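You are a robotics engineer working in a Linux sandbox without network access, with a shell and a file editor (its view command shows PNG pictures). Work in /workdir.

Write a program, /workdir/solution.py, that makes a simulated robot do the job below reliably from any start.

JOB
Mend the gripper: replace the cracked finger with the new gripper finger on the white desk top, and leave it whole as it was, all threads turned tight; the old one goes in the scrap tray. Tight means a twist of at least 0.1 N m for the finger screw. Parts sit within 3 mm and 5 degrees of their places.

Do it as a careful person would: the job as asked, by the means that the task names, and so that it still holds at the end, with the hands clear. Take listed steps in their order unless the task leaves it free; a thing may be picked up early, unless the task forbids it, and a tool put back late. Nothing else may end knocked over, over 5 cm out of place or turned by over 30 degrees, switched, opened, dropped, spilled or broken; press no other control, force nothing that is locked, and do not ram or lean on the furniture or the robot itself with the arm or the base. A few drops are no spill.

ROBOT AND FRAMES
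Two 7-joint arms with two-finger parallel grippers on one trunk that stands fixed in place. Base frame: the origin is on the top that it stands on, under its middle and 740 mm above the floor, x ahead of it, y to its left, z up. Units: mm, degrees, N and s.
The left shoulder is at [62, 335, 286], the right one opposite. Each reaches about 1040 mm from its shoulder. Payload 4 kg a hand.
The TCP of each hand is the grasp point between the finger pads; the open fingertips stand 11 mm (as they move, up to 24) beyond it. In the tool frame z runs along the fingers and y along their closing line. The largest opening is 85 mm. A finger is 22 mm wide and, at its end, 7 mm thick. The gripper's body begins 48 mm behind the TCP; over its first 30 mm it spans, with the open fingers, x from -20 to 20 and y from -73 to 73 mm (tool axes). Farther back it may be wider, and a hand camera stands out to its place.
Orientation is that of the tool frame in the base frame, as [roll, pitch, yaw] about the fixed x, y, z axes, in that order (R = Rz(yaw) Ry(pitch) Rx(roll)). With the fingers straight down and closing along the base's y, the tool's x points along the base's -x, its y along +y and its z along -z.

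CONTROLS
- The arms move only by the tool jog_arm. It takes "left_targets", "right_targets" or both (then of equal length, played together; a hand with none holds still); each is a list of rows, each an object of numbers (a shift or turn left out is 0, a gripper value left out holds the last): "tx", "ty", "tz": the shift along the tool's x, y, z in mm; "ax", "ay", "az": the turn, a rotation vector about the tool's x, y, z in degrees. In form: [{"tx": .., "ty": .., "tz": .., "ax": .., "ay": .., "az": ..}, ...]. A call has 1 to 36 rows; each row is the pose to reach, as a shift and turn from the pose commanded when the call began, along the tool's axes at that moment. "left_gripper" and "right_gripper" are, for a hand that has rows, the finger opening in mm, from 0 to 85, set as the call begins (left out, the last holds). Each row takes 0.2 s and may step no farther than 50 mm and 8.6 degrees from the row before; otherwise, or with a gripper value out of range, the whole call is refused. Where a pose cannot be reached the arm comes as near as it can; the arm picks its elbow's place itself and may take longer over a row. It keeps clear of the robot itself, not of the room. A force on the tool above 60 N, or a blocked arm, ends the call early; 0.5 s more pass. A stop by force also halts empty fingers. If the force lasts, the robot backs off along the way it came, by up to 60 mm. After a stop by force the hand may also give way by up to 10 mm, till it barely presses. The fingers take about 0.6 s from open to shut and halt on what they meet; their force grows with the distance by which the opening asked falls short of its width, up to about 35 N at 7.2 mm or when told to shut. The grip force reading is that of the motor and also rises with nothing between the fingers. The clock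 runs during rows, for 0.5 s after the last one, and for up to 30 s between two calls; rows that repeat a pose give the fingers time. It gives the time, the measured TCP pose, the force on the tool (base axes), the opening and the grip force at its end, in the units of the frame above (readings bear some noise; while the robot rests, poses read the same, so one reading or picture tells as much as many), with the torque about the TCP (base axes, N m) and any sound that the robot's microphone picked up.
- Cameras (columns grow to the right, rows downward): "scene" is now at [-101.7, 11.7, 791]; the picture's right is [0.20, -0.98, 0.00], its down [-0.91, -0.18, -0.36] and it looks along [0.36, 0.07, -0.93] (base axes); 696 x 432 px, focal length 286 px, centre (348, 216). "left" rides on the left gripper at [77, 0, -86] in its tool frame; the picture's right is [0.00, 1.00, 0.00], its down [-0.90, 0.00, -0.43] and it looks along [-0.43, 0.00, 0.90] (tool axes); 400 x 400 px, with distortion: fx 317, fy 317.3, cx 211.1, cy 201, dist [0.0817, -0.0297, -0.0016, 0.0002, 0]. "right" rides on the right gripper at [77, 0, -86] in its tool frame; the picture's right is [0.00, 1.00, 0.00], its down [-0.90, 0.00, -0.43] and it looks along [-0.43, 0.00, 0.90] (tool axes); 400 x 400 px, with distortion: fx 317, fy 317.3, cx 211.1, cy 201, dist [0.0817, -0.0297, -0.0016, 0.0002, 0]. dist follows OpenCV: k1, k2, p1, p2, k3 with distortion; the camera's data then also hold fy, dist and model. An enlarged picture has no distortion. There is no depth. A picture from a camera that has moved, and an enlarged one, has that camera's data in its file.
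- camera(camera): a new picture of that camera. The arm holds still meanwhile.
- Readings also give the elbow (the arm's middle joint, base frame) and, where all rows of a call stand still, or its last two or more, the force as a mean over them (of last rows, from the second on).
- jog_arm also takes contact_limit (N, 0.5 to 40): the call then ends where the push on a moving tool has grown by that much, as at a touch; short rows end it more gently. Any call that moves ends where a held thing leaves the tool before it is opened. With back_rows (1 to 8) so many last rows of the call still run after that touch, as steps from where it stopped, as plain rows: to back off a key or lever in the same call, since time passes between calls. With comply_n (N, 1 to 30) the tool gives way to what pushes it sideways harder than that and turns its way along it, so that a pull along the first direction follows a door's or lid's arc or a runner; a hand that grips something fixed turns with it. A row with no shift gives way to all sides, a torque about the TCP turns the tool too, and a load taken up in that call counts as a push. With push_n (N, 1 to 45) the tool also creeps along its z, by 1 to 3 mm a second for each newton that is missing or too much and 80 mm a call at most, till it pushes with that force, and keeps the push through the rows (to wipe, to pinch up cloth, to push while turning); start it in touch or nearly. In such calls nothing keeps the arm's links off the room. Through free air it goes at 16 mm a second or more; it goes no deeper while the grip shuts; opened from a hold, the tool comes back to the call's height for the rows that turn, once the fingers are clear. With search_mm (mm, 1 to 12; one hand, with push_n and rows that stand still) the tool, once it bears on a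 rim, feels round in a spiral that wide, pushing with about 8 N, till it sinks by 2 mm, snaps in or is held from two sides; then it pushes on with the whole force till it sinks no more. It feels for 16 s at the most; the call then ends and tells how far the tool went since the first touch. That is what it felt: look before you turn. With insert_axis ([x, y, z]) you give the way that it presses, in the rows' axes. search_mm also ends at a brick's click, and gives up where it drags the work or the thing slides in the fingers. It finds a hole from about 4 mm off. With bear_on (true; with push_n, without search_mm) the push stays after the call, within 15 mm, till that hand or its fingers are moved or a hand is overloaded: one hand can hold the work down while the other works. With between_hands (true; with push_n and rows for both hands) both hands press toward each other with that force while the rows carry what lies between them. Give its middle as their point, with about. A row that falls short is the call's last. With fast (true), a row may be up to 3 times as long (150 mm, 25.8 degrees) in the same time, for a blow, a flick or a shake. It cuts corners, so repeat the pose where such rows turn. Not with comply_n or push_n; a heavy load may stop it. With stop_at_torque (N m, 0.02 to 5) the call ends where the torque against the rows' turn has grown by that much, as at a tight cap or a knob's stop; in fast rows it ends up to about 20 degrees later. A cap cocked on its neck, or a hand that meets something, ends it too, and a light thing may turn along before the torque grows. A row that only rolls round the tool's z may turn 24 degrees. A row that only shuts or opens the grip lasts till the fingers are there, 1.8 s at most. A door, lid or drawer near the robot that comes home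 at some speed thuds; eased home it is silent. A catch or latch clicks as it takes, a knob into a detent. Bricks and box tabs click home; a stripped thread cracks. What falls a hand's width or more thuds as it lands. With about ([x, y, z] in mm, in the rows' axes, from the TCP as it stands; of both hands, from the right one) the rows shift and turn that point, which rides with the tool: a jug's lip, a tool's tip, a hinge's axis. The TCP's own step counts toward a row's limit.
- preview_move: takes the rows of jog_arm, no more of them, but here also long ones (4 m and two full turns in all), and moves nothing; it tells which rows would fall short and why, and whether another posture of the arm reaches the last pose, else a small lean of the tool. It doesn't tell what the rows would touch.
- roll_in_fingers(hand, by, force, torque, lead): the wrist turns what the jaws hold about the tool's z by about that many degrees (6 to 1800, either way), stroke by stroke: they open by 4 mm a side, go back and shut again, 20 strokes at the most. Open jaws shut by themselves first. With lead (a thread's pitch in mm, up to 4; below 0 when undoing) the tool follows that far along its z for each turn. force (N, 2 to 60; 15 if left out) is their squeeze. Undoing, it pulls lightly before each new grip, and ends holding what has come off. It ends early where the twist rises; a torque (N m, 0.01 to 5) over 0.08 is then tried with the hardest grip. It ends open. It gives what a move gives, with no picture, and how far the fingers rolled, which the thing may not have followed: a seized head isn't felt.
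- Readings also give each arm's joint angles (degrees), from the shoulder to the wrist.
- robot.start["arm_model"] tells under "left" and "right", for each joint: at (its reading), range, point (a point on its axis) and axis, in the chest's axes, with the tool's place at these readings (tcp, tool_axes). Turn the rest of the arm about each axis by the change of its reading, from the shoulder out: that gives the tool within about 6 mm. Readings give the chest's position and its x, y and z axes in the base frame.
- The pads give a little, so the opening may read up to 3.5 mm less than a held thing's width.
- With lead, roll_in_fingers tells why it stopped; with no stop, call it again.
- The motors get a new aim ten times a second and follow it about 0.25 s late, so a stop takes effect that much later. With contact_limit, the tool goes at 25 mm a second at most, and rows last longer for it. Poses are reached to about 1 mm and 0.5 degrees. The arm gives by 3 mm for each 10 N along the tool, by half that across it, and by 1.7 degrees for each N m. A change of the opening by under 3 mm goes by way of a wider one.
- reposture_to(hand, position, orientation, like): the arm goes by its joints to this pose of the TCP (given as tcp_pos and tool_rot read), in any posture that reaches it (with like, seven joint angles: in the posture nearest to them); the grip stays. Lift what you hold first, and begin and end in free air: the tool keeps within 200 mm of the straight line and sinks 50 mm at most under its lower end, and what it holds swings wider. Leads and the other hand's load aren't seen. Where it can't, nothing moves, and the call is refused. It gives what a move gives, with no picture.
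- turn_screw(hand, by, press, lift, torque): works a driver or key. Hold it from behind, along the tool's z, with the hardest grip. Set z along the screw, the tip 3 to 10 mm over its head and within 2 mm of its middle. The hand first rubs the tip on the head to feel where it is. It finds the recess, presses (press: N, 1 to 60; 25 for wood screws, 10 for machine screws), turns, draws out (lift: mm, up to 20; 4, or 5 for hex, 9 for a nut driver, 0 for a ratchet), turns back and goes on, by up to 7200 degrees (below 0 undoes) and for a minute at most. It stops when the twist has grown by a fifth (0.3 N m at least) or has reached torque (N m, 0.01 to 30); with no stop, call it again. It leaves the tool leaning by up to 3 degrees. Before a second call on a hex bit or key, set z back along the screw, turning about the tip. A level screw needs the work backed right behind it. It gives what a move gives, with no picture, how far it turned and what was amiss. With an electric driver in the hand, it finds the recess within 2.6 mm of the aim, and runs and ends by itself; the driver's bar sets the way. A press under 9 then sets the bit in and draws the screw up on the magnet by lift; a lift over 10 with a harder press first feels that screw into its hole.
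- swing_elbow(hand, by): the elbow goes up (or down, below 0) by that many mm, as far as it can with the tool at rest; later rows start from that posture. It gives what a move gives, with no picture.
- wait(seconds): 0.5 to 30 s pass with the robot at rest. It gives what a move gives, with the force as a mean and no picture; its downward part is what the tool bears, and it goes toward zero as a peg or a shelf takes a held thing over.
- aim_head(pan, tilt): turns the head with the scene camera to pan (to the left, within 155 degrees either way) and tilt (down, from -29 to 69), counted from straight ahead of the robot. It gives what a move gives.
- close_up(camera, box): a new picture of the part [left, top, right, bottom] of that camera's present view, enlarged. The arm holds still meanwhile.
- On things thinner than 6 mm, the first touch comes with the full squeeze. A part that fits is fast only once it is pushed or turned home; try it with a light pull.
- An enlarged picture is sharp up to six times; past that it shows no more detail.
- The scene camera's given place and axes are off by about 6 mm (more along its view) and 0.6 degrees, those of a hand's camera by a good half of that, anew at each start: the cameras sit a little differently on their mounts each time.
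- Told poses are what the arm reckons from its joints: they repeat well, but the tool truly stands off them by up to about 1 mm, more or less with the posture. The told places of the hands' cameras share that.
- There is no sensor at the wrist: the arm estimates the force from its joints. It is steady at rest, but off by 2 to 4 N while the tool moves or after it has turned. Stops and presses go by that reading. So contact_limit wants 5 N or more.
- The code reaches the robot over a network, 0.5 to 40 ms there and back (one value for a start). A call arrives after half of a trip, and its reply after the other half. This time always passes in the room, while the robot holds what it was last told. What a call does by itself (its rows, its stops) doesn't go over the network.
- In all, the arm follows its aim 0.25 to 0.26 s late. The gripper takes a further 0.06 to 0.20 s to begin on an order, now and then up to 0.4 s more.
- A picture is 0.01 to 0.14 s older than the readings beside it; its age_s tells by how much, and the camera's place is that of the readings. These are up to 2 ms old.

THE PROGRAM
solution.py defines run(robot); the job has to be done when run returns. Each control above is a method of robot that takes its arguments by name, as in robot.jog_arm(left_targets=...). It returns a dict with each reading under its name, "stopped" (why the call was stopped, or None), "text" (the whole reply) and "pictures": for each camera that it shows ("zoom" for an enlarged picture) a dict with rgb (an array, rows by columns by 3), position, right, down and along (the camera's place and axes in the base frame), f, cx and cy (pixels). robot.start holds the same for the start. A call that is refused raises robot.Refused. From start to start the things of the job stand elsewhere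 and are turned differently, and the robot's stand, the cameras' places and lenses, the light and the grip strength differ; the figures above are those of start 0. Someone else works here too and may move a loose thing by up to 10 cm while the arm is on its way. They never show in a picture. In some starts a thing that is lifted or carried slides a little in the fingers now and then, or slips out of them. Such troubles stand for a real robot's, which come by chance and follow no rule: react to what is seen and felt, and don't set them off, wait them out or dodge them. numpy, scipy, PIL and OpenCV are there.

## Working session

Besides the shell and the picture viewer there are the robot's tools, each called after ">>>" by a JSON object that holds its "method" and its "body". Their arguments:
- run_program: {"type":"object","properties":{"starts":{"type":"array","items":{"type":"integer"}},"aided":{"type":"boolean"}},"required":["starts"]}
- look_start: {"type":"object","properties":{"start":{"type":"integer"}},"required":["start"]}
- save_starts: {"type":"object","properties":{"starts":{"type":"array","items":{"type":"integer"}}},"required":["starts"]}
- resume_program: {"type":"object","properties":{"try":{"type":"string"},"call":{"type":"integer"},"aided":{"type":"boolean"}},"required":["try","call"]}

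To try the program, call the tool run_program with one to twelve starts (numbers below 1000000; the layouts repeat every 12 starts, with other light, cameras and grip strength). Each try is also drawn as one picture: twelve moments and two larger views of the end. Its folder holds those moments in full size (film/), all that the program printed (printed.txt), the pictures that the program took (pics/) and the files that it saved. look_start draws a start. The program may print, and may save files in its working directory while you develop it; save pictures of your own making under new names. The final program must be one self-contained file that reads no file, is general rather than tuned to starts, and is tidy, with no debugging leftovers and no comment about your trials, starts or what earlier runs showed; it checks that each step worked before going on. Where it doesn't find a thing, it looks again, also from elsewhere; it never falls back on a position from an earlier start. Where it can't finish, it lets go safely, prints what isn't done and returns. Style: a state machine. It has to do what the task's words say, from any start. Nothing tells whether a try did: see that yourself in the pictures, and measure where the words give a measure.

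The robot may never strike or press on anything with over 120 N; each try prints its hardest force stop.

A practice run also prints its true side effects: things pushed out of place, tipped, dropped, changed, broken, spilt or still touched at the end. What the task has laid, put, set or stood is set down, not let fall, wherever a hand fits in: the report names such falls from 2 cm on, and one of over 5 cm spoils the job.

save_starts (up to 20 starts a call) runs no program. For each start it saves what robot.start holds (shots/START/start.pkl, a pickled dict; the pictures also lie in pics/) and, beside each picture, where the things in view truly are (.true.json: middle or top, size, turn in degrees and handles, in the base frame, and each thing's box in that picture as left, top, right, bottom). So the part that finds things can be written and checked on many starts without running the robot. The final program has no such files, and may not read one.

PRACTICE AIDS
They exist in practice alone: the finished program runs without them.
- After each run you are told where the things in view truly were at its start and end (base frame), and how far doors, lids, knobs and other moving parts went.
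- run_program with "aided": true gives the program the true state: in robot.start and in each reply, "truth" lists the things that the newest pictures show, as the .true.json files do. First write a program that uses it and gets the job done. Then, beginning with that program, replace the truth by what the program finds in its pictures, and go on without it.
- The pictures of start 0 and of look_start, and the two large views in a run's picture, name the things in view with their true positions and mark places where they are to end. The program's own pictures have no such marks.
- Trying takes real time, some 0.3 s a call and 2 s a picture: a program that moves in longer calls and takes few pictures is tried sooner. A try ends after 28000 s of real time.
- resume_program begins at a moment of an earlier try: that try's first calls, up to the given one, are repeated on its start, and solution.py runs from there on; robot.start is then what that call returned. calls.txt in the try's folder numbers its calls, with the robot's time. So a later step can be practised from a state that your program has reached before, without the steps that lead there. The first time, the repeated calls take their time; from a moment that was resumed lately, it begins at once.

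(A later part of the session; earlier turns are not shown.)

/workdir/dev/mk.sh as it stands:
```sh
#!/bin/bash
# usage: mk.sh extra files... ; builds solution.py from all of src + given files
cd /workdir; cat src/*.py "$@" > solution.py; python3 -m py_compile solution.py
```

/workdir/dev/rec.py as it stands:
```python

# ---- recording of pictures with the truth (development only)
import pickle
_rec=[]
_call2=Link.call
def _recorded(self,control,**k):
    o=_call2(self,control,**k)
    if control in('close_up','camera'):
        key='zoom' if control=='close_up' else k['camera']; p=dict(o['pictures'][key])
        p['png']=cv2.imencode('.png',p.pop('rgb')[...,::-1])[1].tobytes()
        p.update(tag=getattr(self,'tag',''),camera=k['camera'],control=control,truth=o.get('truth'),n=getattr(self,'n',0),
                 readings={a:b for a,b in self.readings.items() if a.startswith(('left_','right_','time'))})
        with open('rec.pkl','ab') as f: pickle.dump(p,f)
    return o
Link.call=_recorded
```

```bash
cd /workdir; cat src/d_parts.py src/e_bench.py
```

```text
# ---------------------------------------------------------------- the loose parts and how they are held

class Grasp:
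    """The tool's pose in a part's frame, the part's width between the pads, and a cost."""

    def __init__(self, pose, width, penalty=0.0):
        self.pose, self.width, self.penalty = pose, width, penalty
        self.opening = 7 + 1.45 * width         # with which the hand comes and goes

    def fits(self, place):
        """Whether it comes from above and keeps the fingertips off the ground."""
        at = place @ self.pose
        return at[2, 2] < -0.45 and apply(at, [(-11, 0, FINGERTIP), (11, 0, FINGERTIP)])[:, 2].min() > 0.5


def either_way(at, back, width, penalty=0.0):
    """Two grasps that come down the z axis of a frame, with the camera on one side and on the other."""
    return [Grasp(at @ downward((0, 0, back), azimuth), width, penalty + azimuth / 300) for azimuth in (0, 180)]


def joined(lists):
    return list(itertools.chain.from_iterable(lists))


def driver_grasps(along, width, penalty=0.0):
    """Across the screwdriver, so far from its rear end."""
    back = FINGERTIP - min(width, 9)
    return joined(either_way(shift(x=along) @ turn(x=roll) @ turn(y=pitch - DRIVER_DIP),
                             back + abs(roll) / 7 + abs(pitch) / 14, width,
                             penalty + (pitch / 20) ** 2 + (roll / 12) ** 2)
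                  for pitch in (0, -12, 12, -24, 24, -34, 34) for roll in (0, -14, 14, -28, 28))


def head_pinches(lean):
    """By the head of a lying screw, the hand leaning toward the head, with the lower corner of the fingertips."""
    inward = 11.0 if abs(lean) < 25 else 3.4
    depth = (4.7 - inward * np.sin(np.radians(abs(lean)))) / np.cos(np.radians(lean))
    at = shift(z=2) @ turn(y=SCREW_TILT - lean) @ shift(x=np.sign(lean) * (11 - inward))
    return either_way(at, FINGERTIP - depth, HEAD_WIDTH, abs(lean) / 30)


# A finger: by the sides of its upright; a fallen one also by its corner, by its foot or by the faces of its upright.
UPRIGHT_GRASPS = joined(either_way(shift(-25, 0, 60) @ turn(y=lean), 15, 22.5, (lean / 28) ** 2)
                        for lean in (0, 15, -15, 30, -30, 45, 60))
FALLEN_GRASPS = joined(
    [either_way(shift(-19, 0, 11) @ turn(y=45), FINGERTIP, 24, 1), either_way(shift(18, 0, 4) @ turn(y=90), 14, 24, 2)]
    + [either_way(shift(-24, 0, 8) @ turn(y=lean), 14, 24, 1) for lean in (-160, -132, -104)]
    + [either_way(shift(-24.5, 0, 44) @ turn(z=90) @ turn(y=lean), FINGERTIP - 2, 12, 2)
       for lean in (-90, -55, -35, -15, 15, 35, 55, 90)])

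# A screw: standing in a finger, clear of the upright; lying, so that its shank sticks out; and in any way at all.
STANDING = SHANK - FOOT         # a loose screw's head stands so high over the foot
SCREW_PLACES = [frame(hole + (0, 0, STANDING)) for hole in HOLES]
STANDING_PINCHES = (either_way(shift(3, 0, -3), FINGERTIP, HEAD_WIDTH)
                    + either_way(shift(1, 0, -0.9) @ turn(y=12), FINGERTIP, HEAD_WIDTH, 2.4))
CORNER_PINCHES = head_pinches(55)
LOOSE_PINCHES = joined([head_pinches(lean) for lean in (0, -35, 35, 55)] + [
    either_way(shift(z=2) @ turn(y=180), FINGERTIP - 1.3, HEAD_WIDTH)] + [
    either_way(shift(0, aside, -4.5) @ turn(y=SCREW_TILT) @ turn(z=90), FINGERTIP - 3, 17, 4) for aside in (0, -7, 7)])

# The screwdriver: by its neck, so that the other hand can take it; a fallen one also by its grip or its shaft.
NECK_WIDTH, HANDLE_WIDTH, SHAFT_WIDTH = 27.0, 33.5, 6.5
NECK_GRASPS = [grasp for grasp in driver_grasps(NECK, NECK_WIDTH) if grasp.pose[0, 2] - 0.1 * grasp.pose[0, 0] < 0.45]
DRIVER_GRASPS = joined([driver_grasps(NECK, NECK_WIDTH),
                        driver_grasps(22, HANDLE_WIDTH), driver_grasps(52, HANDLE_WIDTH),
                        driver_grasps(130, SHAFT_WIDTH, 6), driver_grasps(170, SHAFT_WIDTH, 9)])

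# The first of a part's rests is how it is wanted; from tipped it sinks into a rest from which it can be righted.
Part = namedtuple("Part", "rests tipped grasps balls")
FINGER_PART = Part(FINGER_RESTS, resting(FINGER, turn(x=42) @ FINGER_RESTS[-1]), UPRIGHT_GRASPS + FALLEN_GRASPS,
                   np.vstack([balls_along((-22, 0, 4), (22, 0, 4), 3, 14),
                              balls_along((-22, 0, 28), (-25, 0, 58), 2, 15)]))
SCREW_PART = Part(SCREW_RESTS, shift(z=12) @ turn(y=130), LOOSE_PINCHES, balls_along((0, 0, 0), (0, 0, -8), 2, 6))
DRIVER_PART = Part([shift(z=13) @ turn(y=DRIVER_DIP) @ shift(x=-NECK)], None, DRIVER_GRASPS,
                   np.vstack([balls_along((14, 0, 0), (96, 0, 0), 5, 17), balls_along((120, 0, 0), (200, 0, 0), 5, 5)]))
PARTS = {"new finger": FINGER_PART, "old finger": FINGER_PART, "screw": SCREW_PART, "screwdriver": DRIVER_PART}

# What the arms keep off: (middle, half sizes) in each thing's frame. The seat stands for the whole gripper.
FINGER_BOXES = [((0, 0, 4), (32, 12, 4)), ((-23, 0, 39), (9, 12, 31))]
BOXES = {"seat": [((-49, 0, -69), (98, 60, 5)), ((-49, 0, -41), (88, 27, 30)), ((-49, 0, -2), (86, 17, 10)),
                  ((-24, 0, 36), (9, 13, 34)), ((-74, 0, 36), (9, 13, 34))],
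         "tray": [((68, 0, 14), (2, 55, 14)), ((-68, 0, 14), (2, 55, 14)),
                  ((0, 53, 14), (70, 2, 14)), ((0, -53, 14), (70, 2, 14))],
         "screwdriver": [((109, 0, 0), (95, 16, 16))], "screw": [((0, 0, -4), (5, 5, 9))],
         "new finger": FINGER_BOXES, "old finger": FINGER_BOXES}


def load_of(thing, grasp):
    """The balls of a held part, in the tool frame."""
    return moved_balls(inverse(grasp.pose), PARTS[thing].balls)


def middle_of(thing, pose):
    return apply(pose, PARTS[thing].balls[:, :3].mean(0)) if thing in PARTS else pose[:3, 3]


# ---------------------------------------------------------------- the bench: finding, fetching and putting things

SURE = 0.85                 # the least score at which a thing counts as found
LOOK_BACK = 130.0           # a hand looks at a part from so far before its grasp
DESK_CORNERS = [(x, y, 0) for x in (-90, 700) for y in (-520, 520)]
Option = namedtuple("Option", "cost hand poses joints detail stopover", defaults=[None])


def option(hand, poses, penalty=0.0, detail=None, **circumstances):
    cost, joints = hand.plan(poses, **circumstances)
    return Option(cost + penalty, hand, poses, joints, detail)


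def dearer(way, by):
    return way._replace(cost=way.cost + by)


def warily(cost):
    """The cost of a way with what marks it as cramped counted threefold."""
    return cost + 2 * max(cost - 6, 0)


def least(options):
    return min((each.cost for each in options), default=np.inf)


def cheapest(options, purpose):
    best = min(options, key=lambda each: each.cost, default=None)
    if best is None or not np.isfinite(best.cost):
        raise Blocked(f"no arm can reach {purpose}")
    return best


def with_free_hand(options, purpose):
    best = cheapest(options, purpose)
    if best.hand.held:
        raise HandNeeded
    return best


def way_down(hand, place, grasp, near):
    """How a hand puts a part in a place: down from above, then back along its fingers."""
    at = place @ grasp.pose
    poses = [raised(at, 80), at, at @ shift(z=-LOOK_BACK)]
    return option(hand, poses, 0.0, grasp, opening=grasp.opening, load=NOTHING, near=near)


def is_propped(thing, pose):
    """Whether it is the screwdriver and leans on something."""
    return thing == "screwdriver" and apply(pose, [(CAP, 0, -5), (NECK, 0, 0)])[:, 2].max() > 21


def has_stayed(thing, before, now):
    """Whether a plan for the earlier pose still serves; how the tray is turned does not matter."""
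    return norm((before - now)[:3, 3]) < 25 if thing == "tray" else distance(before, now) < 30


def ground_under(finger):
    """The height of what a finger with this pose rests on."""
    return round(apply(finger, np.vstack(FINGER))[:, 2].min())


class Bench:
    """The two hands, the cameras and what is known of the things on the desk."""

    def __init__(self, robot):
        self.link, self.room = Link(robot), Room()
        self.hands = left, right = [Hand(name, self.link, self.room) for name in ("left", "right")]
        left.other, right.other = right, left
        self.head = Eye("scene", self.link)
        self.eyes = {hand: Eye(hand.name, self.link, hand.pose) for hand in self.hands}
        self.places = {}            # thing -> its pose when last seen
        self.lost = set()           # things that are there no more
        self.measured = set()       # things placed by several views; one look that misses them is let pass
        self.misses = []            # points where a closer look did not bear out what was seen
        self.bare = self.room.bare  # the newest map of the bare desk
        self.seats = {}             # calibrated hand -> the cracked finger's seat as that hand reckons it

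    def note(self, thing, pose):
        self.places[thing] = pose
        self.lost.discard(thing)
        self.measured.discard(thing)
        if "finger" not in thing or self.support(thing) != "seat":
            self.room.things[thing] = [(pose @ frame(middle), half) for middle, half in BOXES[thing]]
            self.room.claim([thing], 15)
        if thing == "seat":
            self.room.middle = apply(pose, BOXES["seat"][0][0])

    def mislay(self, thing, where=None):
        self.lost.add(thing)
        self.room.things.pop(thing, None)
        if where is not None:
            self.places[thing] = frame(where)

    def holder(self, thing):
        return next((hand for hand in self.hands if hand.held == thing), None)

    def support(self, finger):
        """What a finger rests on, as far as is known."""
        if finger not in self.places or finger in self.lost or self.holder(finger):
            return None
        return {TRAY_FLOOR: "tray", POCKET_FLOOR: "seat"}.get(ground_under(self.places[finger]), "desk")

    def park_both(self):
        for hand in sorted(self.hands, key=lambda hand: -hand.pose[2, 3]):
            hand.park(hand.other.body())

    # looking

    def view(self, hand, point, half):
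        return self.eyes[hand].close(hand.pose, point, half)

    def panorama(self):
        view = self.head.panorama(DESK_CORNERS)
        self.head.mount, self.bare = view.told, find_bare(view)
        self.room.bare = np.maximum(self.room.bare, self.bare)
        return view

    def overlook(self, point, earlier=()):
        """Looks down on the point from high up, well away from the earlier views; returns the hand and its view."""
        def sameness(hand, pose):
            camera = apply(pose, self.eyes[hand].mount[:3, 3])
            return sum(max(0.0, 6 - norm(camera - view.pose[:3, 3]) / 25) for view in earlier)

        options = [option(hand, [pose], hand.busy + 3 * (hand not in self.seats) + sameness(hand, pose)
                          + distance(hand.pose, pose) / 300 + norm(aside) / 150)
                   for hand in self.hands for azimuth in range(0, 360, 45)
                   for aside in ((0, 0, 0), (0, -100, 0), (0, 100, 0), (120, 0, 0), (240, 0, 0))
                   for pose in [level((*point[:2], 480 if hand.held else 360), azimuth) @ downward(aside, 0)]]
        best = cheapest(options, "a place to look from")
        best.hand.go(best.poses[0], best.joints)
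        view = self.eyes[best.hand].wide()
        self.room.bare = np.maximum(self.room.bare, find_bare(view))
        return best.hand, view

    def candidates(self, thing, view):
        """(score, pose) of what looks like the thing, best first."""
        room = self.room
        if "finger" in thing:
            found = find_loose_fingers(view, "tan" if thing == "old finger" else "orange", self.places["seat"])
        elif thing == "screw":
            found = [(score + 0.04 * (look_up(room.bare, pose[:3, 3]) > 12), pose) for score, pose in find_screws(view)
                     if gap_to_boxes(pose[:3, 3], room.boxes(but=["screw", "tray"])) > 7]
        else:
            found = {"seat": find_mounts, "tray": find_trays, "screwdriver": find_drivers}[thing](view)
        found = [(score - 0.07 * any(norm(pose[:3, 3] - miss) < 30 for miss in self.misses), pose)
                 for score, pose in found if not self.seats or thing == "screwdriver" or room.knows(pose[:3, 3])]
        last = self.places[thing][:3, 3] if thing in self.places else np.full(3, 1e4)
        return sorted(found, key=lambda each: -each[0] - 0.03 * (norm(each[1][:3, 3] - last) < 30))

    def spot(self, thing, view, hand=None):
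        """Notes the thing's pose if the view shows it clearly; given the hand that looks, enlarges what is doubtful."""
        found = self.candidates(thing, view)
        if thing == "screwdriver" and thing in self.lost:
            return bool(found) and self.size_up(apply(found[0][1], (NECK, 0, 0)))
        if found and found[0][0] > SURE:
            self.note(thing, found[0][1])
            return True
        return hand is not None and thing in PARTS and any(
            self.spot(thing, self.close_view(hand, thing, pose)) for score, pose in found[:4] if score > 0.5)

    def close_view(self, hand, thing, pose):
        return self.view(hand, middle_of(thing, pose), 14 + np.ptp(PARTS[thing].balls[:, :3], axis=0).max())

    def look(self, hand, thing):
        return self.spot(thing, self.eyes[hand].wide(), hand)

    def size_up(self, point):
        """Looks at a fallen screwdriver from three sides, since it may lean on something."""
        views = []
        for _ in range(3):
            views.append(self.overlook(point, views)[1])
            greens = [middle for _, middle in views[-1].blobs(views[-1].mask("green"), 60, 60, 4000, whole=False)]
            point = np.mean(greens, axis=0) if greens else point
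        score, pose = fit_driver(views)
        if score < 0.7:
            return False
        lying = level(apply(pose, (NECK, 0, 0)) * (1, 1, 0), heading(pose[:3, 0])) @ PARTS["screwdriver"].rests[0]
        self.note("screwdriver", pose if is_propped("screwdriver", pose) else lying)
        self.measured.add("screwdriver")
        return True

    def search(self, thing, panorama=None):
        """Looks for the thing with the head's camera, then with the hands' from ever farther afield."""
        if panorama is None:
            self.park_both()
            panorama = self.panorama()
        if self.spot(thing, panorama) or any(self.look(hand, thing) for hand in self.hands):
            return
        middle = self.places.get(thing, self.places.get("seat", shift(250)))[:2, 3]
        grid = sorted(itertools.product((100, 320, 540), (-440, -220, 0, 220, 440)), key=lambda at: norm(at - middle))
        doubtful = [pose[:2, 3] for score, pose in self.candidates(thing, panorama)[:2] if score > 0.5]
        for point in doubtful[:1] + [middle] + doubtful[1:] + grid:
            try:
                hand, view = self.overlook(point)
            except Blocked:
                continue
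            if self.spot(thing, view, hand):
                return
        raise Missing(f"the {thing} is nowhere to be seen")

    def seat_views(self, hand):
        """Places all round the seat from which the hand can look at it, low and high ones in turn."""
        for azimuth, heights in zip((-100, -50, 0, 50, 100), itertools.cycle([(100, 130, 176), (176, 140, 200)])):
            options = [option(hand, [self.places["seat"] @ downward((9, 0, height), azimuth + aside)],
                              rank + abs(aside) / 15, opening=85)
                       for rank, height in enumerate(heights) for aside in (0, -15, 15, -24, 24)]
            best = min(options, key=lambda each: each.cost)
            if best.cost < 5:
                yield best

    def calibrate(self, hand, fewest):
        """Finds the errors of the hand's camera by looking at the cracked finger's screws from so many sides."""
        seat, heads, stops = self.places["seat"], HOLES + (0, 0, HEAD_RIM), list(self.seat_views(hand))
        if len(stops) < fewest:
            return
        if norm(stops[0].joints - hand.joints) > norm(stops[-1].joints - hand.joints):
            stops.reverse()
        first = raised(stops[0].poses[0], 40)
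        hand.go(first, np.vstack([hand.plan([first] + stops[0].poses)[1]] + [stop.joints for stop in stops]))
        found = find_fingers(self.view(hand, apply(seat, (0, 0, 20)), 75), "tan", POCKET_FLOOR, FINGER_RESTS[:1])
        score, seen = max(found, key=lambda each: each[0], default=(0, None))
        if score < 0.8 or distance(seen, seat) > 40:
            self.search("seat")
            raise Trouble("the cracked finger is not where it seemed to be")
        over = seen @ inverse(seat)
        sightings = []
        for stop in stops:
            try:
                hand.travel(over @ stop.poses[0], stop.joints[0])
            except Blocked:
                continue
            view = self.view(hand, apply(seen, heads.mean(0)), 30)
            places, clearness = find_circles(view, seen, heads, HEAD_WIDTH, 14)
            if clearness.min() > 0.3:
                sightings.append((view, view.pixels(places)))
        if len(sightings) < 3:
            raise Trouble("the cracked finger's screws cannot be made out")
        seen = adjust(sightings, seen)[1]
        sightings = [(view, view.pixels(find_circles(view, seen, heads, HEAD_WIDTH, 2)[0])) for view, _ in sightings]
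        correction, seen, misfit = adjust(sightings, seen)
        if misfit > 0.7:
            raise Trouble(f"the views of the {hand.name} camera do not agree")
        if not self.seats:          # the head's camera errs alike for all that it has seen
            error = frame((seen - seat)[:3, 3])
            self.head.correction = inverse(self.head.mount) @ error @ self.head.mount
            for thing in self.places:
                self.note(thing, error @ self.places[thing])
        self.eyes[hand].correction, self.seats[hand] = correction, seen
        for thing in ("seat", "old finger"):
            self.note(thing, seen)
        self.measured.add("old finger")

    # fetching and putting

    def picks(self, thing, pose, grasps, near=None):
        """The ways to take up a part that has this pose; each begins with a pose to look from."""
        for hand, grasp in itertools.product(self.hands, grasps):
            if grasp.fits(pose):
                way = way_down(hand, pose, grasp, near or [thing])
                if np.isfinite(way.cost):
                    yield Option(way.cost + grasp.penalty + hand.busy, hand, way.poses[::-1], way.joints[::-1], grasp)

    def free_spots(self, point):
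        """Some free points of the desk, near the work and near this point."""
        bare = GROUND[::4, ::4][self.bare[::4, ::4] > 45]
        spots = []
        for spot in bare[np.argsort(norm(bare - point) + 2 * np.maximum(look_up(self.room.remote, bare), 0))]:
            if all(norm(spot - other) > 65 for other in spots) and gap_to_boxes(spot, self.room.boxes()) > 42:
                spots.append(spot)
            if len(spots) == 12:
                break
        return spots

    def has_room(self, thing, place):
        balls = moved_balls(place, PARTS[thing].balls)
        gaps = np.minimum(look_up(self.bare, balls), gap_to_boxes(balls[:, :3], self.room.boxes(but=[thing])) - 10)
        return (gaps - balls[:, 3]).min() > 5

    def stopovers(self, thing, pose, onward):
        """The ways to put a part elsewhere on the desk, so that onward has a way from there, or soon will."""
        part = PARTS[thing]
        picks = sorted(self.picks(thing, pose, part.grasps), key=lambda pick: pick.cost)[:50]
        wanted, lying = part.rests[0], max(part.rests, key=lambda rest: rest[2, :3] @ pose[2, :3])
        righting = [grasp for grasp in part.grasps if grasp.fits(wanted)]
        prospects = [(wanted, lambda place: least(onward(place)))]
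        if lying is not wanted:
            prospects += [(part.tipped, lambda place: 40),
                          (lying, lambda place: 20 + least(self.picks(thing, place, righting)))]
        spots = self.free_spots(middle_of(thing, pose))
        for spot, yaw, (rest, prospect) in itertools.product(spots, range(0, 360, 45), prospects):
            place = level(spot, yaw) @ rest
            ways = [dearer(pick, way_down(pick.hand, place, pick.detail, [thing]).cost)
                    for pick in picks if pick.detail.fits(place)] if self.has_room(thing, place) else []
            if np.isfinite(least(ways)):
                best = cheapest(ways, "the desk")._replace(stopover=place)
                yield dearer(best, prospect(place) + distance(pose, place) / 150)

    def approach(self, thing, options_for):
        """Brings a hand over the thing, looking again until it lies where the plan has it.

        options_for gives the ways to deal with the thing at a pose; each begins with a pose to look from."""
        for attempt in range(6):
            planned = self.places[thing]
            options = list(options_for(planned))
            if attempt == 0 and not np.isfinite(least(options)) and not is_propped(thing, planned):
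                hand, view = self.overlook(planned[:3, 3])
                self.spot(thing, view, hand)
                continue
            best = (cheapest if thing == "tray" else with_free_hand)(options, f"the {thing}")
            best.hand.go(best.poses[0], best.joints)
            if not best.hand.held:
                best.hand.release(best.detail.opening)
            if is_propped(thing, planned):
                return best
            if self.look(best.hand, thing):
                if has_stayed(thing, planned, self.places[thing]):
                    return best
            elif thing in self.measured:
                self.measured.remove(thing)
                return best
            else:
                best.hand.shunned.append(best.poses[0])
                self.misses.append(planned[:3, 3])
                self.search(thing)
        raise Trouble(f"the {thing} does not stay where it was seen")

    def fetch(self, thing, onward, lift=Hand.lift):
        """Grips and lifts a part: for its goal if onward has a way there, else for a stopover."""
        def options(pose):
            direct = [] if is_propped(thing, pose) else list(onward(pose))
            return direct if np.isfinite(least(direct)) else self.stopovers(thing, pose, onward)

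        best = self.approach(thing, options)
        hand, grasp, seen = best.hand, best.detail, self.places[thing]
        hand.shunned.append(best.poses[0])      # until it has worked
        hand.move(seen @ grasp.pose @ shift(z=-70))
        if is_propped(thing, seen):
            self.mislay(thing)
        elif self.spot(thing, self.close_view(hand, thing, seen)) and distance(seen, self.places[thing]) > 15:
            raise Trouble(f"the {thing} is not quite where it seemed to be")
        at = self.places[thing] @ grasp.pose
        hand.move(at @ shift(z=-32))
        if hand.feel(at @ shift(z=10 * is_propped(thing, seen)), 4.0) and difference(hand.pose, at)[0][2] > 8:
            raise Trouble(f"something is in the way of the {thing}")
        hand.take(thing, grasp, best.stopover)
        self.lost.discard(thing)
        self.room.things.pop(thing, None)
        lift(hand)
        hand.shunned.pop()

    def put(self, hand, place, near):
        """Sets the held part down in a place, and draws the hand back to look from."""
        thing, best = hand.held, cheapest([way_down(hand, place, hand.grasp, near)], f"a place for the {hand.held}")
        if distance(hand.aim, best.poses[0]) > 5:
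            hand.go(best.poses[0], best.joints)
        hand.set_down(best.poses[1])
        self.note(thing, place)
        hand.move(best.poses[2])

    def put_aside(self, hand):
        """Lowers whatever the hand holds onto a free spot, as flat as it can, and lets it go."""
        options = []
        for spot, azimuth, lean in itertools.product(self.free_spots(hand.pose[:3, 3]), range(0, 360, 60), (0, 30, 60)):
            pose = turn(z=azimuth) @ turn(y=lean) @ turn(x=180)
            load = moved_balls(pose, hand.load)
            at = frame(spot - (*load[:, :2].mean(0), (load[:, 2] - load[:, 3]).min())) @ pose
            options.append(option(hand, [raised(at, 80), at], moved_balls(at, hand.load)[:, 2].mean() / 10))
        thing, best = hand.held, cheapest(options, "a free spot")
        hand.go(best.poses[0], best.joints)
        hand.set_down(raised(best.poses[1], -5))
        self.mislay(thing, hand.pose[:3, 3])
        hand.move(best.poses[0], step=25)
```

```bash
cd /workdir; cat src/g_job.py
```

```text
# ---------------------------------------------------------------- the job

TRIES = 8                   # a state is given up when it has come round so often without any progress
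CLEAR = 0.2                 # the least clearness at which a hole or a screw's head counts as seen
BOTH = frozenset({0, 1})    # the outer and the inner screw
SCREWING = ("undo_screws", "tighten_screws", "check_screws")
DELIVERIES = {"old finger": "scrap_old_finger", "new finger": "fit_new_finger", "screw": "set_screw"}
PROBES = ((0, 0), (0.9, 0), (-0.9, 0), (0, 0.8), (0, -0.8), (1.8, 0), (-1.8, 0), (2.7, 0), (-2.7, 0))   # about a hole


def foot_views(hand, finger):
    """Poses from which a hand sees both holes of a standing finger."""
    return [option(hand, [above], hand.busy + distance(hand.pose, above) / 100 + lean / 12, load=NOTHING)
            for azimuth in (-100, -50, 0, 50, 100) for lean in (0, 12)
            for above in [finger @ turn(y=lean) @ downward((9, 0, 112), azimuth)]]


class Job:
    """The state machine. Each state does one step, checks it and returns the name of the next state."""

    def __init__(self, robot):
        self.bench = Bench(robot)
        self.driver = Screwdriver(self.bench)
        self.state = "decide"
        self.visits = Counter()
        self.rounds = 1                 # how often it may yet begin anew with empty hands
        self.stages = set()             # how far the work has been at any time
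        self.done = {"count_screws"}    # the states whose work is done
        self.undone, self.left = set(), set(BOTH)                       # screws of the old finger
        self.filled, self.tight, self.checked = set(), set(), set()     # screws of the new one

    def run(self):
        while self.state != "done":
            self.visits[self.state] += 1
            try:
                self.state = getattr(self, self.state)()
            except HandNeeded:
                self.state = "pass_driver_back"
            except (Trouble, ArithmeticError, LookupError, ValueError) as trouble:
                self.state = self.react(trouble)
        left = [work for _, done, work in self.steps() if not done]
        left += ["put the screwdriver back"] if self.driver.astray else []
        print(f"Not done: {'; '.join(left)}." if left else "The gripper is mended.")

    def steps(self):
        """(state, whether its work is done, that work) in their order."""
        bench, done = self.bench, self.done
        scrapped = bench.support("old finger") == "tray" and (not self.left or bench.places["old finger"][2, 2] > 0.99)
        screw_source = "take_screw" if self.left else "take_loose_screw"
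        return [("rise", "rise" in done, "raise the hands"),
                ("survey", "survey" in done, "find the things"),
                ("calibrate", "calibrate" in done, "measure the gripper"),
                ("undo_screws", self.undone == BOTH, "undo the screws"),
                ("take_old_finger", scrapped, "put the cracked finger in the scrap tray"),
                ("take_new_finger", bench.support("new finger") == "seat", "fit the new finger"),
                ("align_new_finger", "align_new_finger" in done, "align the new finger"),
                ("count_screws", "count_screws" in done, "see which screws are in"),
                (screw_source, self.filled == BOTH, "put both screws in the new finger"),
                ("tighten_screws", self.tight == BOTH, "tighten both screws"),
                ("check_screws", self.checked == BOTH, "check that both screws are tight"),
                ("inspect", "inspect" in done, "check the work")]

    def next_step(self):
        bench, driver = self.bench, self.driver
        if any(hand.held and hand.stopover is not None for hand in bench.hands):
            return "stop_over"
        for thing, state in DELIVERIES.items():
            if bench.holder(thing):
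                return state
        if bench.lost - {"screw"}:
            return "find_lost"
        state = next((state for state, done, _ in self.steps() if not done), "leave")
        needs_driver = state in SCREWING
        if driver.hand and not driver.from_behind:
            return "pass_driver" if needs_driver else "lay_driver"
        if needs_driver:
            return state if driver.hand else "pick_driver"
        if driver.astray and (state in ("inspect", "leave") or self.visits[state] >= TRIES / 2):
            return "pass_driver_back" if driver.hand else "retrieve_driver"
        return state

    def decide(self):
        """Chooses the next step by what the hands hold and by what is done."""
        stage = (*(done for _, done, _ in self.steps()), len(self.filled), *np.round(self.driver.heights))
        if stage not in self.stages and not self.visits["give_up"]:
            self.stages.add(stage)
            self.visits.clear()
        state = "give_up" if self.visits["give_up"] else self.next_step()
        state = state if self.visits[state] < TRIES else "give_up"
        return state if self.visits[state] < TRIES else "done"

    def finished(self):
        self.done.add(self.state)
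        return "decide"

    # when something has gone wrong

    def react(self, trouble):
        print(f"{self.state}: {trouble}")
        self.driver.upsets += self.state in SCREWING
        if isinstance(trouble, Slip):
            self.bench.mislay(trouble.thing, trouble.where)
            if trouble.thing == "screw":
                self.left = set(BOTH)
        if isinstance(trouble, Missing):
            self.visits[self.state] += TRIES // 3
        return "decide" if self.state == "recover" else "recover"

    def recover(self):
        for hand in sorted(self.bench.hands, key=lambda hand: hand.busy):
            hand.back_off()
        return "decide"

    def find_lost(self):
        self.bench.search(min(self.bench.lost - {"screw"}))
        return "decide"

    def stop_over(self):
        hand = next(hand for hand in self.bench.hands if hand.held and hand.stopover is not None)
        try:
            self.bench.put(hand, hand.stopover, [hand.held])
        except Blocked:
            self.bench.put_aside(hand)
        return "decide"

    def give_up(self):
        """Puts down what the hands hold, the screwdriver in its place if it can. Once, it then begins anew."""
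        for hand in sorted(self.bench.hands, key=lambda hand: hand.held == "screwdriver"):
            if hand.held == "screwdriver" and hand.stopover is None and self.visits["give_up"] < TRIES / 2:
                return "pass_driver_back" if self.driver.from_behind else "lay_driver"
            if hand.held:
                self.bench.put_aside(hand)
        if self.rounds == 0:
            return self.leave()
        self.rounds -= 1
        self.visits.clear()
        return "decide"

    # getting to know the bench

    def rise(self):
        hands = self.bench.hands
        for hand in hands:
            rise = np.clip(hand.home[2, 3] - hand.aim[2, 3], 0, 150)
            with contextlib.suppress(FellShort):
                hand.move(shift(*0.6 * rise * unit((hand.arm.shoulder - hand.aim[:3, 3])[:2]), rise) @ hand.aim)
        for hand in sorted(hands, key=lambda hand: -abs(hand.pose[1, 3])):
            hand.travel(hand.home, hand.plan([hand.home])[1][0])
        return self.finished()

    def survey(self):
        bench = self.bench
        bench.link.call("aim_head", pan=0, tilt=69)
        panorama = bench.panorama()
        for eye in bench.eyes.values():
            eye.wide()
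        for thing in ("seat", "tray", "new finger", "screwdriver"):
            if thing not in bench.places:
                bench.search(thing, panorama)
        bench.room.claim(bench.room.things)
        return self.finished()

    def calibrate(self):
        bench = self.bench
        hands = sorted(bench.hands, key=lambda hand: norm(bench.places["screwdriver"][:3, 3] - hand.arm.shoulder))
        for fewest, hand in itertools.product((4, 3), hands):
            if hand not in bench.seats and (not bench.seats or self.visits["calibrate"] < TRIES / 2):
                bench.calibrate(hand, fewest)
        if not bench.seats:
            raise Trouble("no hand reaches the cracked finger")
        return self.finished()

    # the screwdriver

    def efforts(self):
        """For each hand, the cost of working the screwdriver with it while the other one does the rest."""
        bench, driver = self.bench, self.driver
        chores = [] if self.undone == BOTH else [
            list(self.new_finger_ways(bench.places["new finger"])),
            [way for _, place in self.tray_places(bench.places["tray"]) for way in self.screw_ways(place, 1)]]
        efforts = dict.fromkeys(bench.hands, np.inf)
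        for hand in bench.seats:
            missed = any(least(way for way in ways if way.hand is not hand) > least(ways) + BUSY for ways in chores)
            way_back = 0.0 if driver.home is None else warily(least(driver.ways_home(hand.other)))
            efforts[hand] = least(driver.work_options(hand)) + BUSY * missed + way_back
        return efforts

    def pick_driver(self):
        efforts = self.efforts()
        self.driver.pick_up(lambda hand, _: efforts[hand.other])
        return "decide"

    def retrieve_driver(self):
        """Picks up a fallen screwdriver that is needed no more."""
        driver = self.driver
        passed = {hand: 3 * BUSY + least(driver.ways_home(hand)) for hand in self.bench.hands}
        driver.pick_up(lambda hand, grasp: min(driver.way_home(hand, grasp).cost, passed[hand]))
        return "decide"

    def pass_driver(self):
        self.driver.pass_on()
        return "decide"

    def pass_driver_back(self):
        self.driver.pass_back()
        return "lay_driver"

    def regrip_driver(self):
        self.driver.pass_back()
        return "pass_driver"

    def lay_driver(self):
        driver = self.driver
        if not np.isfinite(driver.way_home(driver.hand, driver.hand.grasp).cost):
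            driver.pass_on()
            driver.pass_back()
        driver.lay_down()
        return "decide"

    def undo_screws(self):
        self.driver.width = None
        for index in sorted(BOTH - self.undone):
            if not self.driver.ready():
                return "regrip_driver"
            self.driver.undo(index)
            self.undone.add(index)
        return "decide"

    def tighten_screws(self):
        self.driver.width = None
        for index, until in ((1, LOOSE - 2), (0, -np.inf), (1, -np.inf)):
            if index not in self.tight and self.driver.heights[index] > until:
                if not self.driver.ready():
                    return "regrip_driver"
                if self.driver.run_in(index, until):
                    self.tight.add(index)
        return "decide"

    def check_screws(self):
        """Tries both screws once more, with the tip measured anew."""
        self.driver.width = None
        for index in sorted(BOTH - self.checked):
            if not self.driver.ready():
                return "regrip_driver"
            self.driver.run_in(index, -np.inf)
            self.checked.add(index)
        return "decide"

    # the fingers

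    def way_to_seat(self, hand, thing, grasp):
        """How a hand puts the new finger on its seat, or a screw in the next hole, the inner one first.

        A screw that is held askew may go in somewhat tilted."""
        place = self.bench.seats[hand]
        if thing == "screw":
            place = place @ SCREW_PLACES[max(BOTH - self.filled, default=1)]
        tilts = (0, 7, 15, 22) if thing == "screw" and grasp.pose[2, 2] > -0.95 else (0,)
        return min((dearer(way_down(hand, place @ turn(y=-tilt), grasp, ["seat", thing]), (tilt / 9) ** 2)
                    for tilt in tilts), key=lambda way: way.cost)

    def transfers(self, thing, pose, grasps, near=None):
        """The ways to take up a part that also serve to put it in its place on the gripper."""
        for pick in self.bench.picks(thing, pose, grasps, near):
            if pick.hand in self.bench.seats:
                there = self.way_to_seat(pick.hand, thing, pick.detail)
                yield dearer(pick, there.cost + np.nan_to_num(np.abs(there.joints[0] - pick.joints[-1]).max()) / 70)

    def new_finger_ways(self, pose):
        return self.transfers("new finger", pose, UPRIGHT_GRASPS)

    def screw_ways(self, finger, index):
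        return self.transfers("screw", finger @ SCREW_PLACES[index], STANDING_PINCHES, ["old finger"])

    def tray_places(self, tray):
        """(cost of fetching its screws, pose) of the ways for the old finger to stand in the tray."""
        places = [level((*tray[:2, 3], TRAY_FLOOR), yaw) for yaw in range(0, 360, 30)]
        return [(least(self.screw_ways(place, 1)), place) for place in places]

    def view_foot(self, hand, finger):
        best = cheapest(foot_views(hand, finger), "a place to look at the finger from")
        hand.go(best.poses[0], best.joints)
        return self.bench.view(hand, apply(finger, HOLES.mean(0) + (0, 0, 4)), 30)

    def sight_screws(self, hand, finger):
        """The places of the loose screws in a standing finger, by their holes."""
        view = self.view_foot(hand, finger)
        heads, clearness = find_circles(view, finger, HOLES + (0, 0, STANDING + HEAD_RIM), HEAD_WIDTH, 6)
        return {index: heads[index] - (0, 0, HEAD_RIM) for index in BOTH
                if clearness[index] > CLEAR and shows_steel(view, heads[index])}

    def take_old_finger(self):
        bench = self.bench
        places, mounted = self.tray_places(bench.places["tray"]), bench.support("old finger") == "seat"

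        @functools.lru_cache(None)
        def sequel(hand, grasp):
            return min(cost + way_down(hand, place, grasp, ["old finger"]).cost for cost, place in places)

        def onward(pose):
            picks = bench.picks("old finger", pose, UPRIGHT_GRASPS, ["seat"] if mounted else None)
            return [dearer(pick, sequel(pick.hand, pick.detail)) for pick in picks
                    if pick.hand in bench.seats or not mounted]

        bench.fetch("old finger", onward, self.lift_off_seat if mounted else Hand.lift)
        return "decide"

    def lift_off_seat(self, hand):
        """Begins with a few light pulls, since a loose screw may still catch in its thread."""
        at = hand.aim
        if all(hand.press(raised(at, 14), 12) > 4 for _ in range(3)):
            hand.touch(at, 6)
            hand.release()
            self.undone.clear()
            raise Trouble("a screw still holds the cracked finger")
        hand.lift()

    def scrap_old_finger(self):
        bench, hand = self.bench, self.bench.holder("old finger")

        def options(tray):
            for (cost, place), aside in itertools.product(self.tray_places(tray), (-115, 115)):
                at = place @ hand.grasp.pose
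                poses = [at @ shift(35, aside, -240), raised(at, 140), at, at @ shift(z=-LOOK_BACK)]
                yield option(hand, poses, cost + distance(hand.pose, poses[0]) / 200, place,
                             load=NOTHING, near=["old finger"])

        best = bench.approach("tray", options)
        place = level((*bench.places["tray"][:2, 3], TRAY_FLOOR), heading(best.detail[:3, 0]))
        for height in (140, 80):
            hand.move(raised(place @ hand.grasp.pose, height))
        bench.put(hand, place, ["old finger"])
        return "decide"

    def take_new_finger(self):
        self.bench.fetch("new finger", self.new_finger_ways)
        return "decide"

    def fit_new_finger(self):
        hand = self.bench.holder("new finger")
        self.bench.put(hand, self.bench.seats[hand], ["seat"])
        return "decide"

    def align_new_finger(self):
        """Shifts the new finger until its holes lie over the threads."""
        bench = self.bench
        looks = {hand: least(foot_views(hand, seat)) for hand, seat in bench.seats.items()}
        best = with_free_hand([dearer(self.way_to_seat(hand, "new finger", grasp), grasp.penalty + looks[hand])
                               for hand in bench.seats for grasp in UPRIGHT_GRASPS], "the new finger")
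        hand, grasp, seat, finger = best.hand, best.detail, bench.seats[best.hand], bench.places["new finger"]
        for tolerance in (0.6, 0.6, 0.7, 0.7, 0.8, 0.8):
            holes, clearness = find_circles(self.view_foot(hand, finger), finger, HOLES, HOLE_WIDTH, 13)
            if clearness.min() < CLEAR:
                bench.mislay("new finger")
                raise Trouble("the new finger's holes are not to be seen")
            if norm(holes - apply(seat, HOLES)).max() < tolerance:
                return self.finished()
            finger = level(holes.mean(0), heading(holes[0] - holes[1])) @ frame(-HOLES.mean(0))
            hand.travel(raised(finger @ grasp.pose, 40), best.joints[0])
            hand.move(finger @ grasp.pose @ shift(z=-28), grasp.opening)
            hand.move(finger @ grasp.pose, step=14)
            hand.take("new finger", grasp)
            seated, finger = seat @ inverse(finger) @ hand.pose, seat
            hand.move(raised(seated, 2))
            hand.press(raised(seated, -1.5), 10)
            hand.release()
            bench.note("new finger", seat)
            hand.move(raised(hand.aim, 40))
        raise Trouble("the new finger does not come to lie over the threads")

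    # the screws

    def take_screw(self):
        """Pinches a screw out of the old finger, if one is still there."""
        bench, index = self.bench, max(self.left)
        best = bench.approach("old finger", lambda pose: self.screw_ways(pose, index))
        hand, grasp, finger = best.hand, best.detail, bench.places["old finger"]
        screws = self.sight_screws(hand, finger)
        self.left = set(screws)
        if index in screws:
            at = level(screws[index], heading(finger[:3, 0])) @ grasp.pose
            hand.travel(raised(at, 80), best.joints[2])
            hand.move(raised(at, 16))
            hand.move(at, step=6)
            hand.take("screw", grasp)
            hand.grasp = Grasp(grasp.pose @ shift(x=difference(at, hand.pose)[0][0]), grasp.width)
            self.left.remove(index)
            hand.lift()
        return "decide"

    def take_loose_screw(self):
        """Picks up a screw that has fallen; if there is none, the old finger gets another look."""
        bench = self.bench
        try:
            if "screw" not in bench.places or "screw" in bench.lost:
                bench.search("screw")
            bench.fetch("screw", lambda pose: self.transfers("screw", pose, CORNER_PINCHES))
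        except Missing:
            bench.mislay("screw")
            self.left = set(BOTH)
            self.done.discard("count_screws")
            raise
        return "decide"

    def set_screw(self):
        hand = self.bench.holder("screw")
        there = cheapest([self.way_to_seat(hand, "screw", hand.grasp)], "the new finger")
        self.done.discard("count_screws")
        hand.go(there.poses[0], there.joints)
        at = there.poses[1]
        above = frame((at @ inverse(hand.grasp.pose))[:3, 2] * (SHANK, SHANK, 0)) @ at      # with its tip over the hole
        hand.move(raised(above, 14), step=25)
        for along, across in PROBES:
            aim = at @ shift(along, across)
            hand.move(raised(above @ shift(along, across), FOOT + 2.5))
            if hand.press(raised(between(above, at, 0.2) @ shift(along, across), FOOT - 3), 9) < 1.4:
                break
        else:
            raise Trouble("the screw does not find its hole")
        hand.press(raised(aim, -2), 9)
        hand.move(hand.pose)
        hand.release()
        self.bench.mislay("screw")
        hand.move(raised(aim, 90))
        return "decide"

    def count_screws(self):
        seats = self.bench.seats
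        hand = with_free_hand([view for hand in seats for view in foot_views(hand, seats[hand])], "the new finger").hand
        self.filled = set(self.sight_screws(hand, seats[hand]))
        self.driver.heights = [LOOSE, LOOSE]
        return self.finished()

    # the end

    def inspect(self):
        self.bench.search("old finger")
        return self.finished()

    def leave(self):
        self.bench.park_both()
        return "done"


def run(robot):
    Job(robot).run()
```

```bash
cd /workdir; ls runs | tail -15; d=$(ls -d runs/*064*132* 2>/dev/null | head -1); echo $d; cat $d/printed.txt; ls $d; wc -l $d/calls.txt; sed -n 1,5p $d/calls.txt; cat dev/verdict.py; cat dev/mkdev.sh; cat dev/sub.py
```

```text
062_start122
062_start123
063_start106
064_start124
064_start125
064_start126
064_start127
064_start128
064_start129
064_start130
064_start131
064_start132
064_start133
064_start134
064_start135
runs/064_start132
undo_screws: the screw does not come up
undo_screws: the screwdriver does not find the recess
undo_screws: the screwdriver has left the recess
undo_screws: the screwdriver does not find the recess
undo_screws: the screwdriver does not find the recess
undo_screws: the screwdriver does not find the recess
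undo_screws: the screwdriver does not find the recess
undo_screws: the screwdriver has left the recess
undo_screws: the screwdriver has left the recess
undo_screws: the screwdriver has left the recess
undo_screws: the screwdriver does not find the recess
undo_screws: the screwdriver does not find the recess
Not done: undo the screws; put the cracked finger in the scrap tray; fit the new finger; align the new finger; put both screws in the new finger; tighten both screws; check that both screws are tight; check the work.
calls.txt
film
film.png
pics
printed.txt
solution.py
786 runs/064_start132/calls.txt
1 0.9 s jog_arm
2 2.1 s jog_arm
3 10.8 s reposture_to
4 18.4 s reposture_to
5 19.7 s aim_head
# per run: troubles, last strokes of the check pass
import sys,glob,re
for r in sorted(glob.glob('/workdir/runs/'+sys.argv[1]+'*')):
    try: L=open(r+'/log.txt').read().split('\n')
    except FileNotFoundError: L=open(r+'/printed.txt').read().split('\n')
    tr=[l for l in L if re.match(r'[a-z_]+: |Not done|The gripper|EXC|Traceback',l)]
    st=[l for l in L if l.startswith('STROKE')][-4:]
    print(r.split('/')[-1],'|',' ; '.join(t[:70] for t in tr),'|',[(re.search(r'h ([\d.]+)',s)[1],re.search(r'stop (\w)',s)[1],re.search(r'swing (-?\d+)',s)[1],s.split('torque')[1].split(']')[0].split()[-1]) for s in st])
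#!/bin/bash
# usage: mkdev.sh [snapshot.pkl|-] [extra files]
cd /workdir; S=$1; shift
echo "" > /tmp/res.py
if [ -n "$S" ] && [ "$S" != "-" ]; then python3 -c "
import base64,zlib;print('RESUME=%r'%base64.b64encode(zlib.compress(open('$S','rb').read())).decode())" > /tmp/res.py; fi
dev/mk.sh dev/dbg.py dev/rec.py dev/snap.py dev/spy.py /tmp/res.py "$@"
def sub(path,a,b):
    path='/workdir/src/'+path if '/' not in path else path
    s=open(path).read(); assert s.count(a)==1,(path,a,s.count(a)); open(path,'w').write(s.replace(a,b))
```

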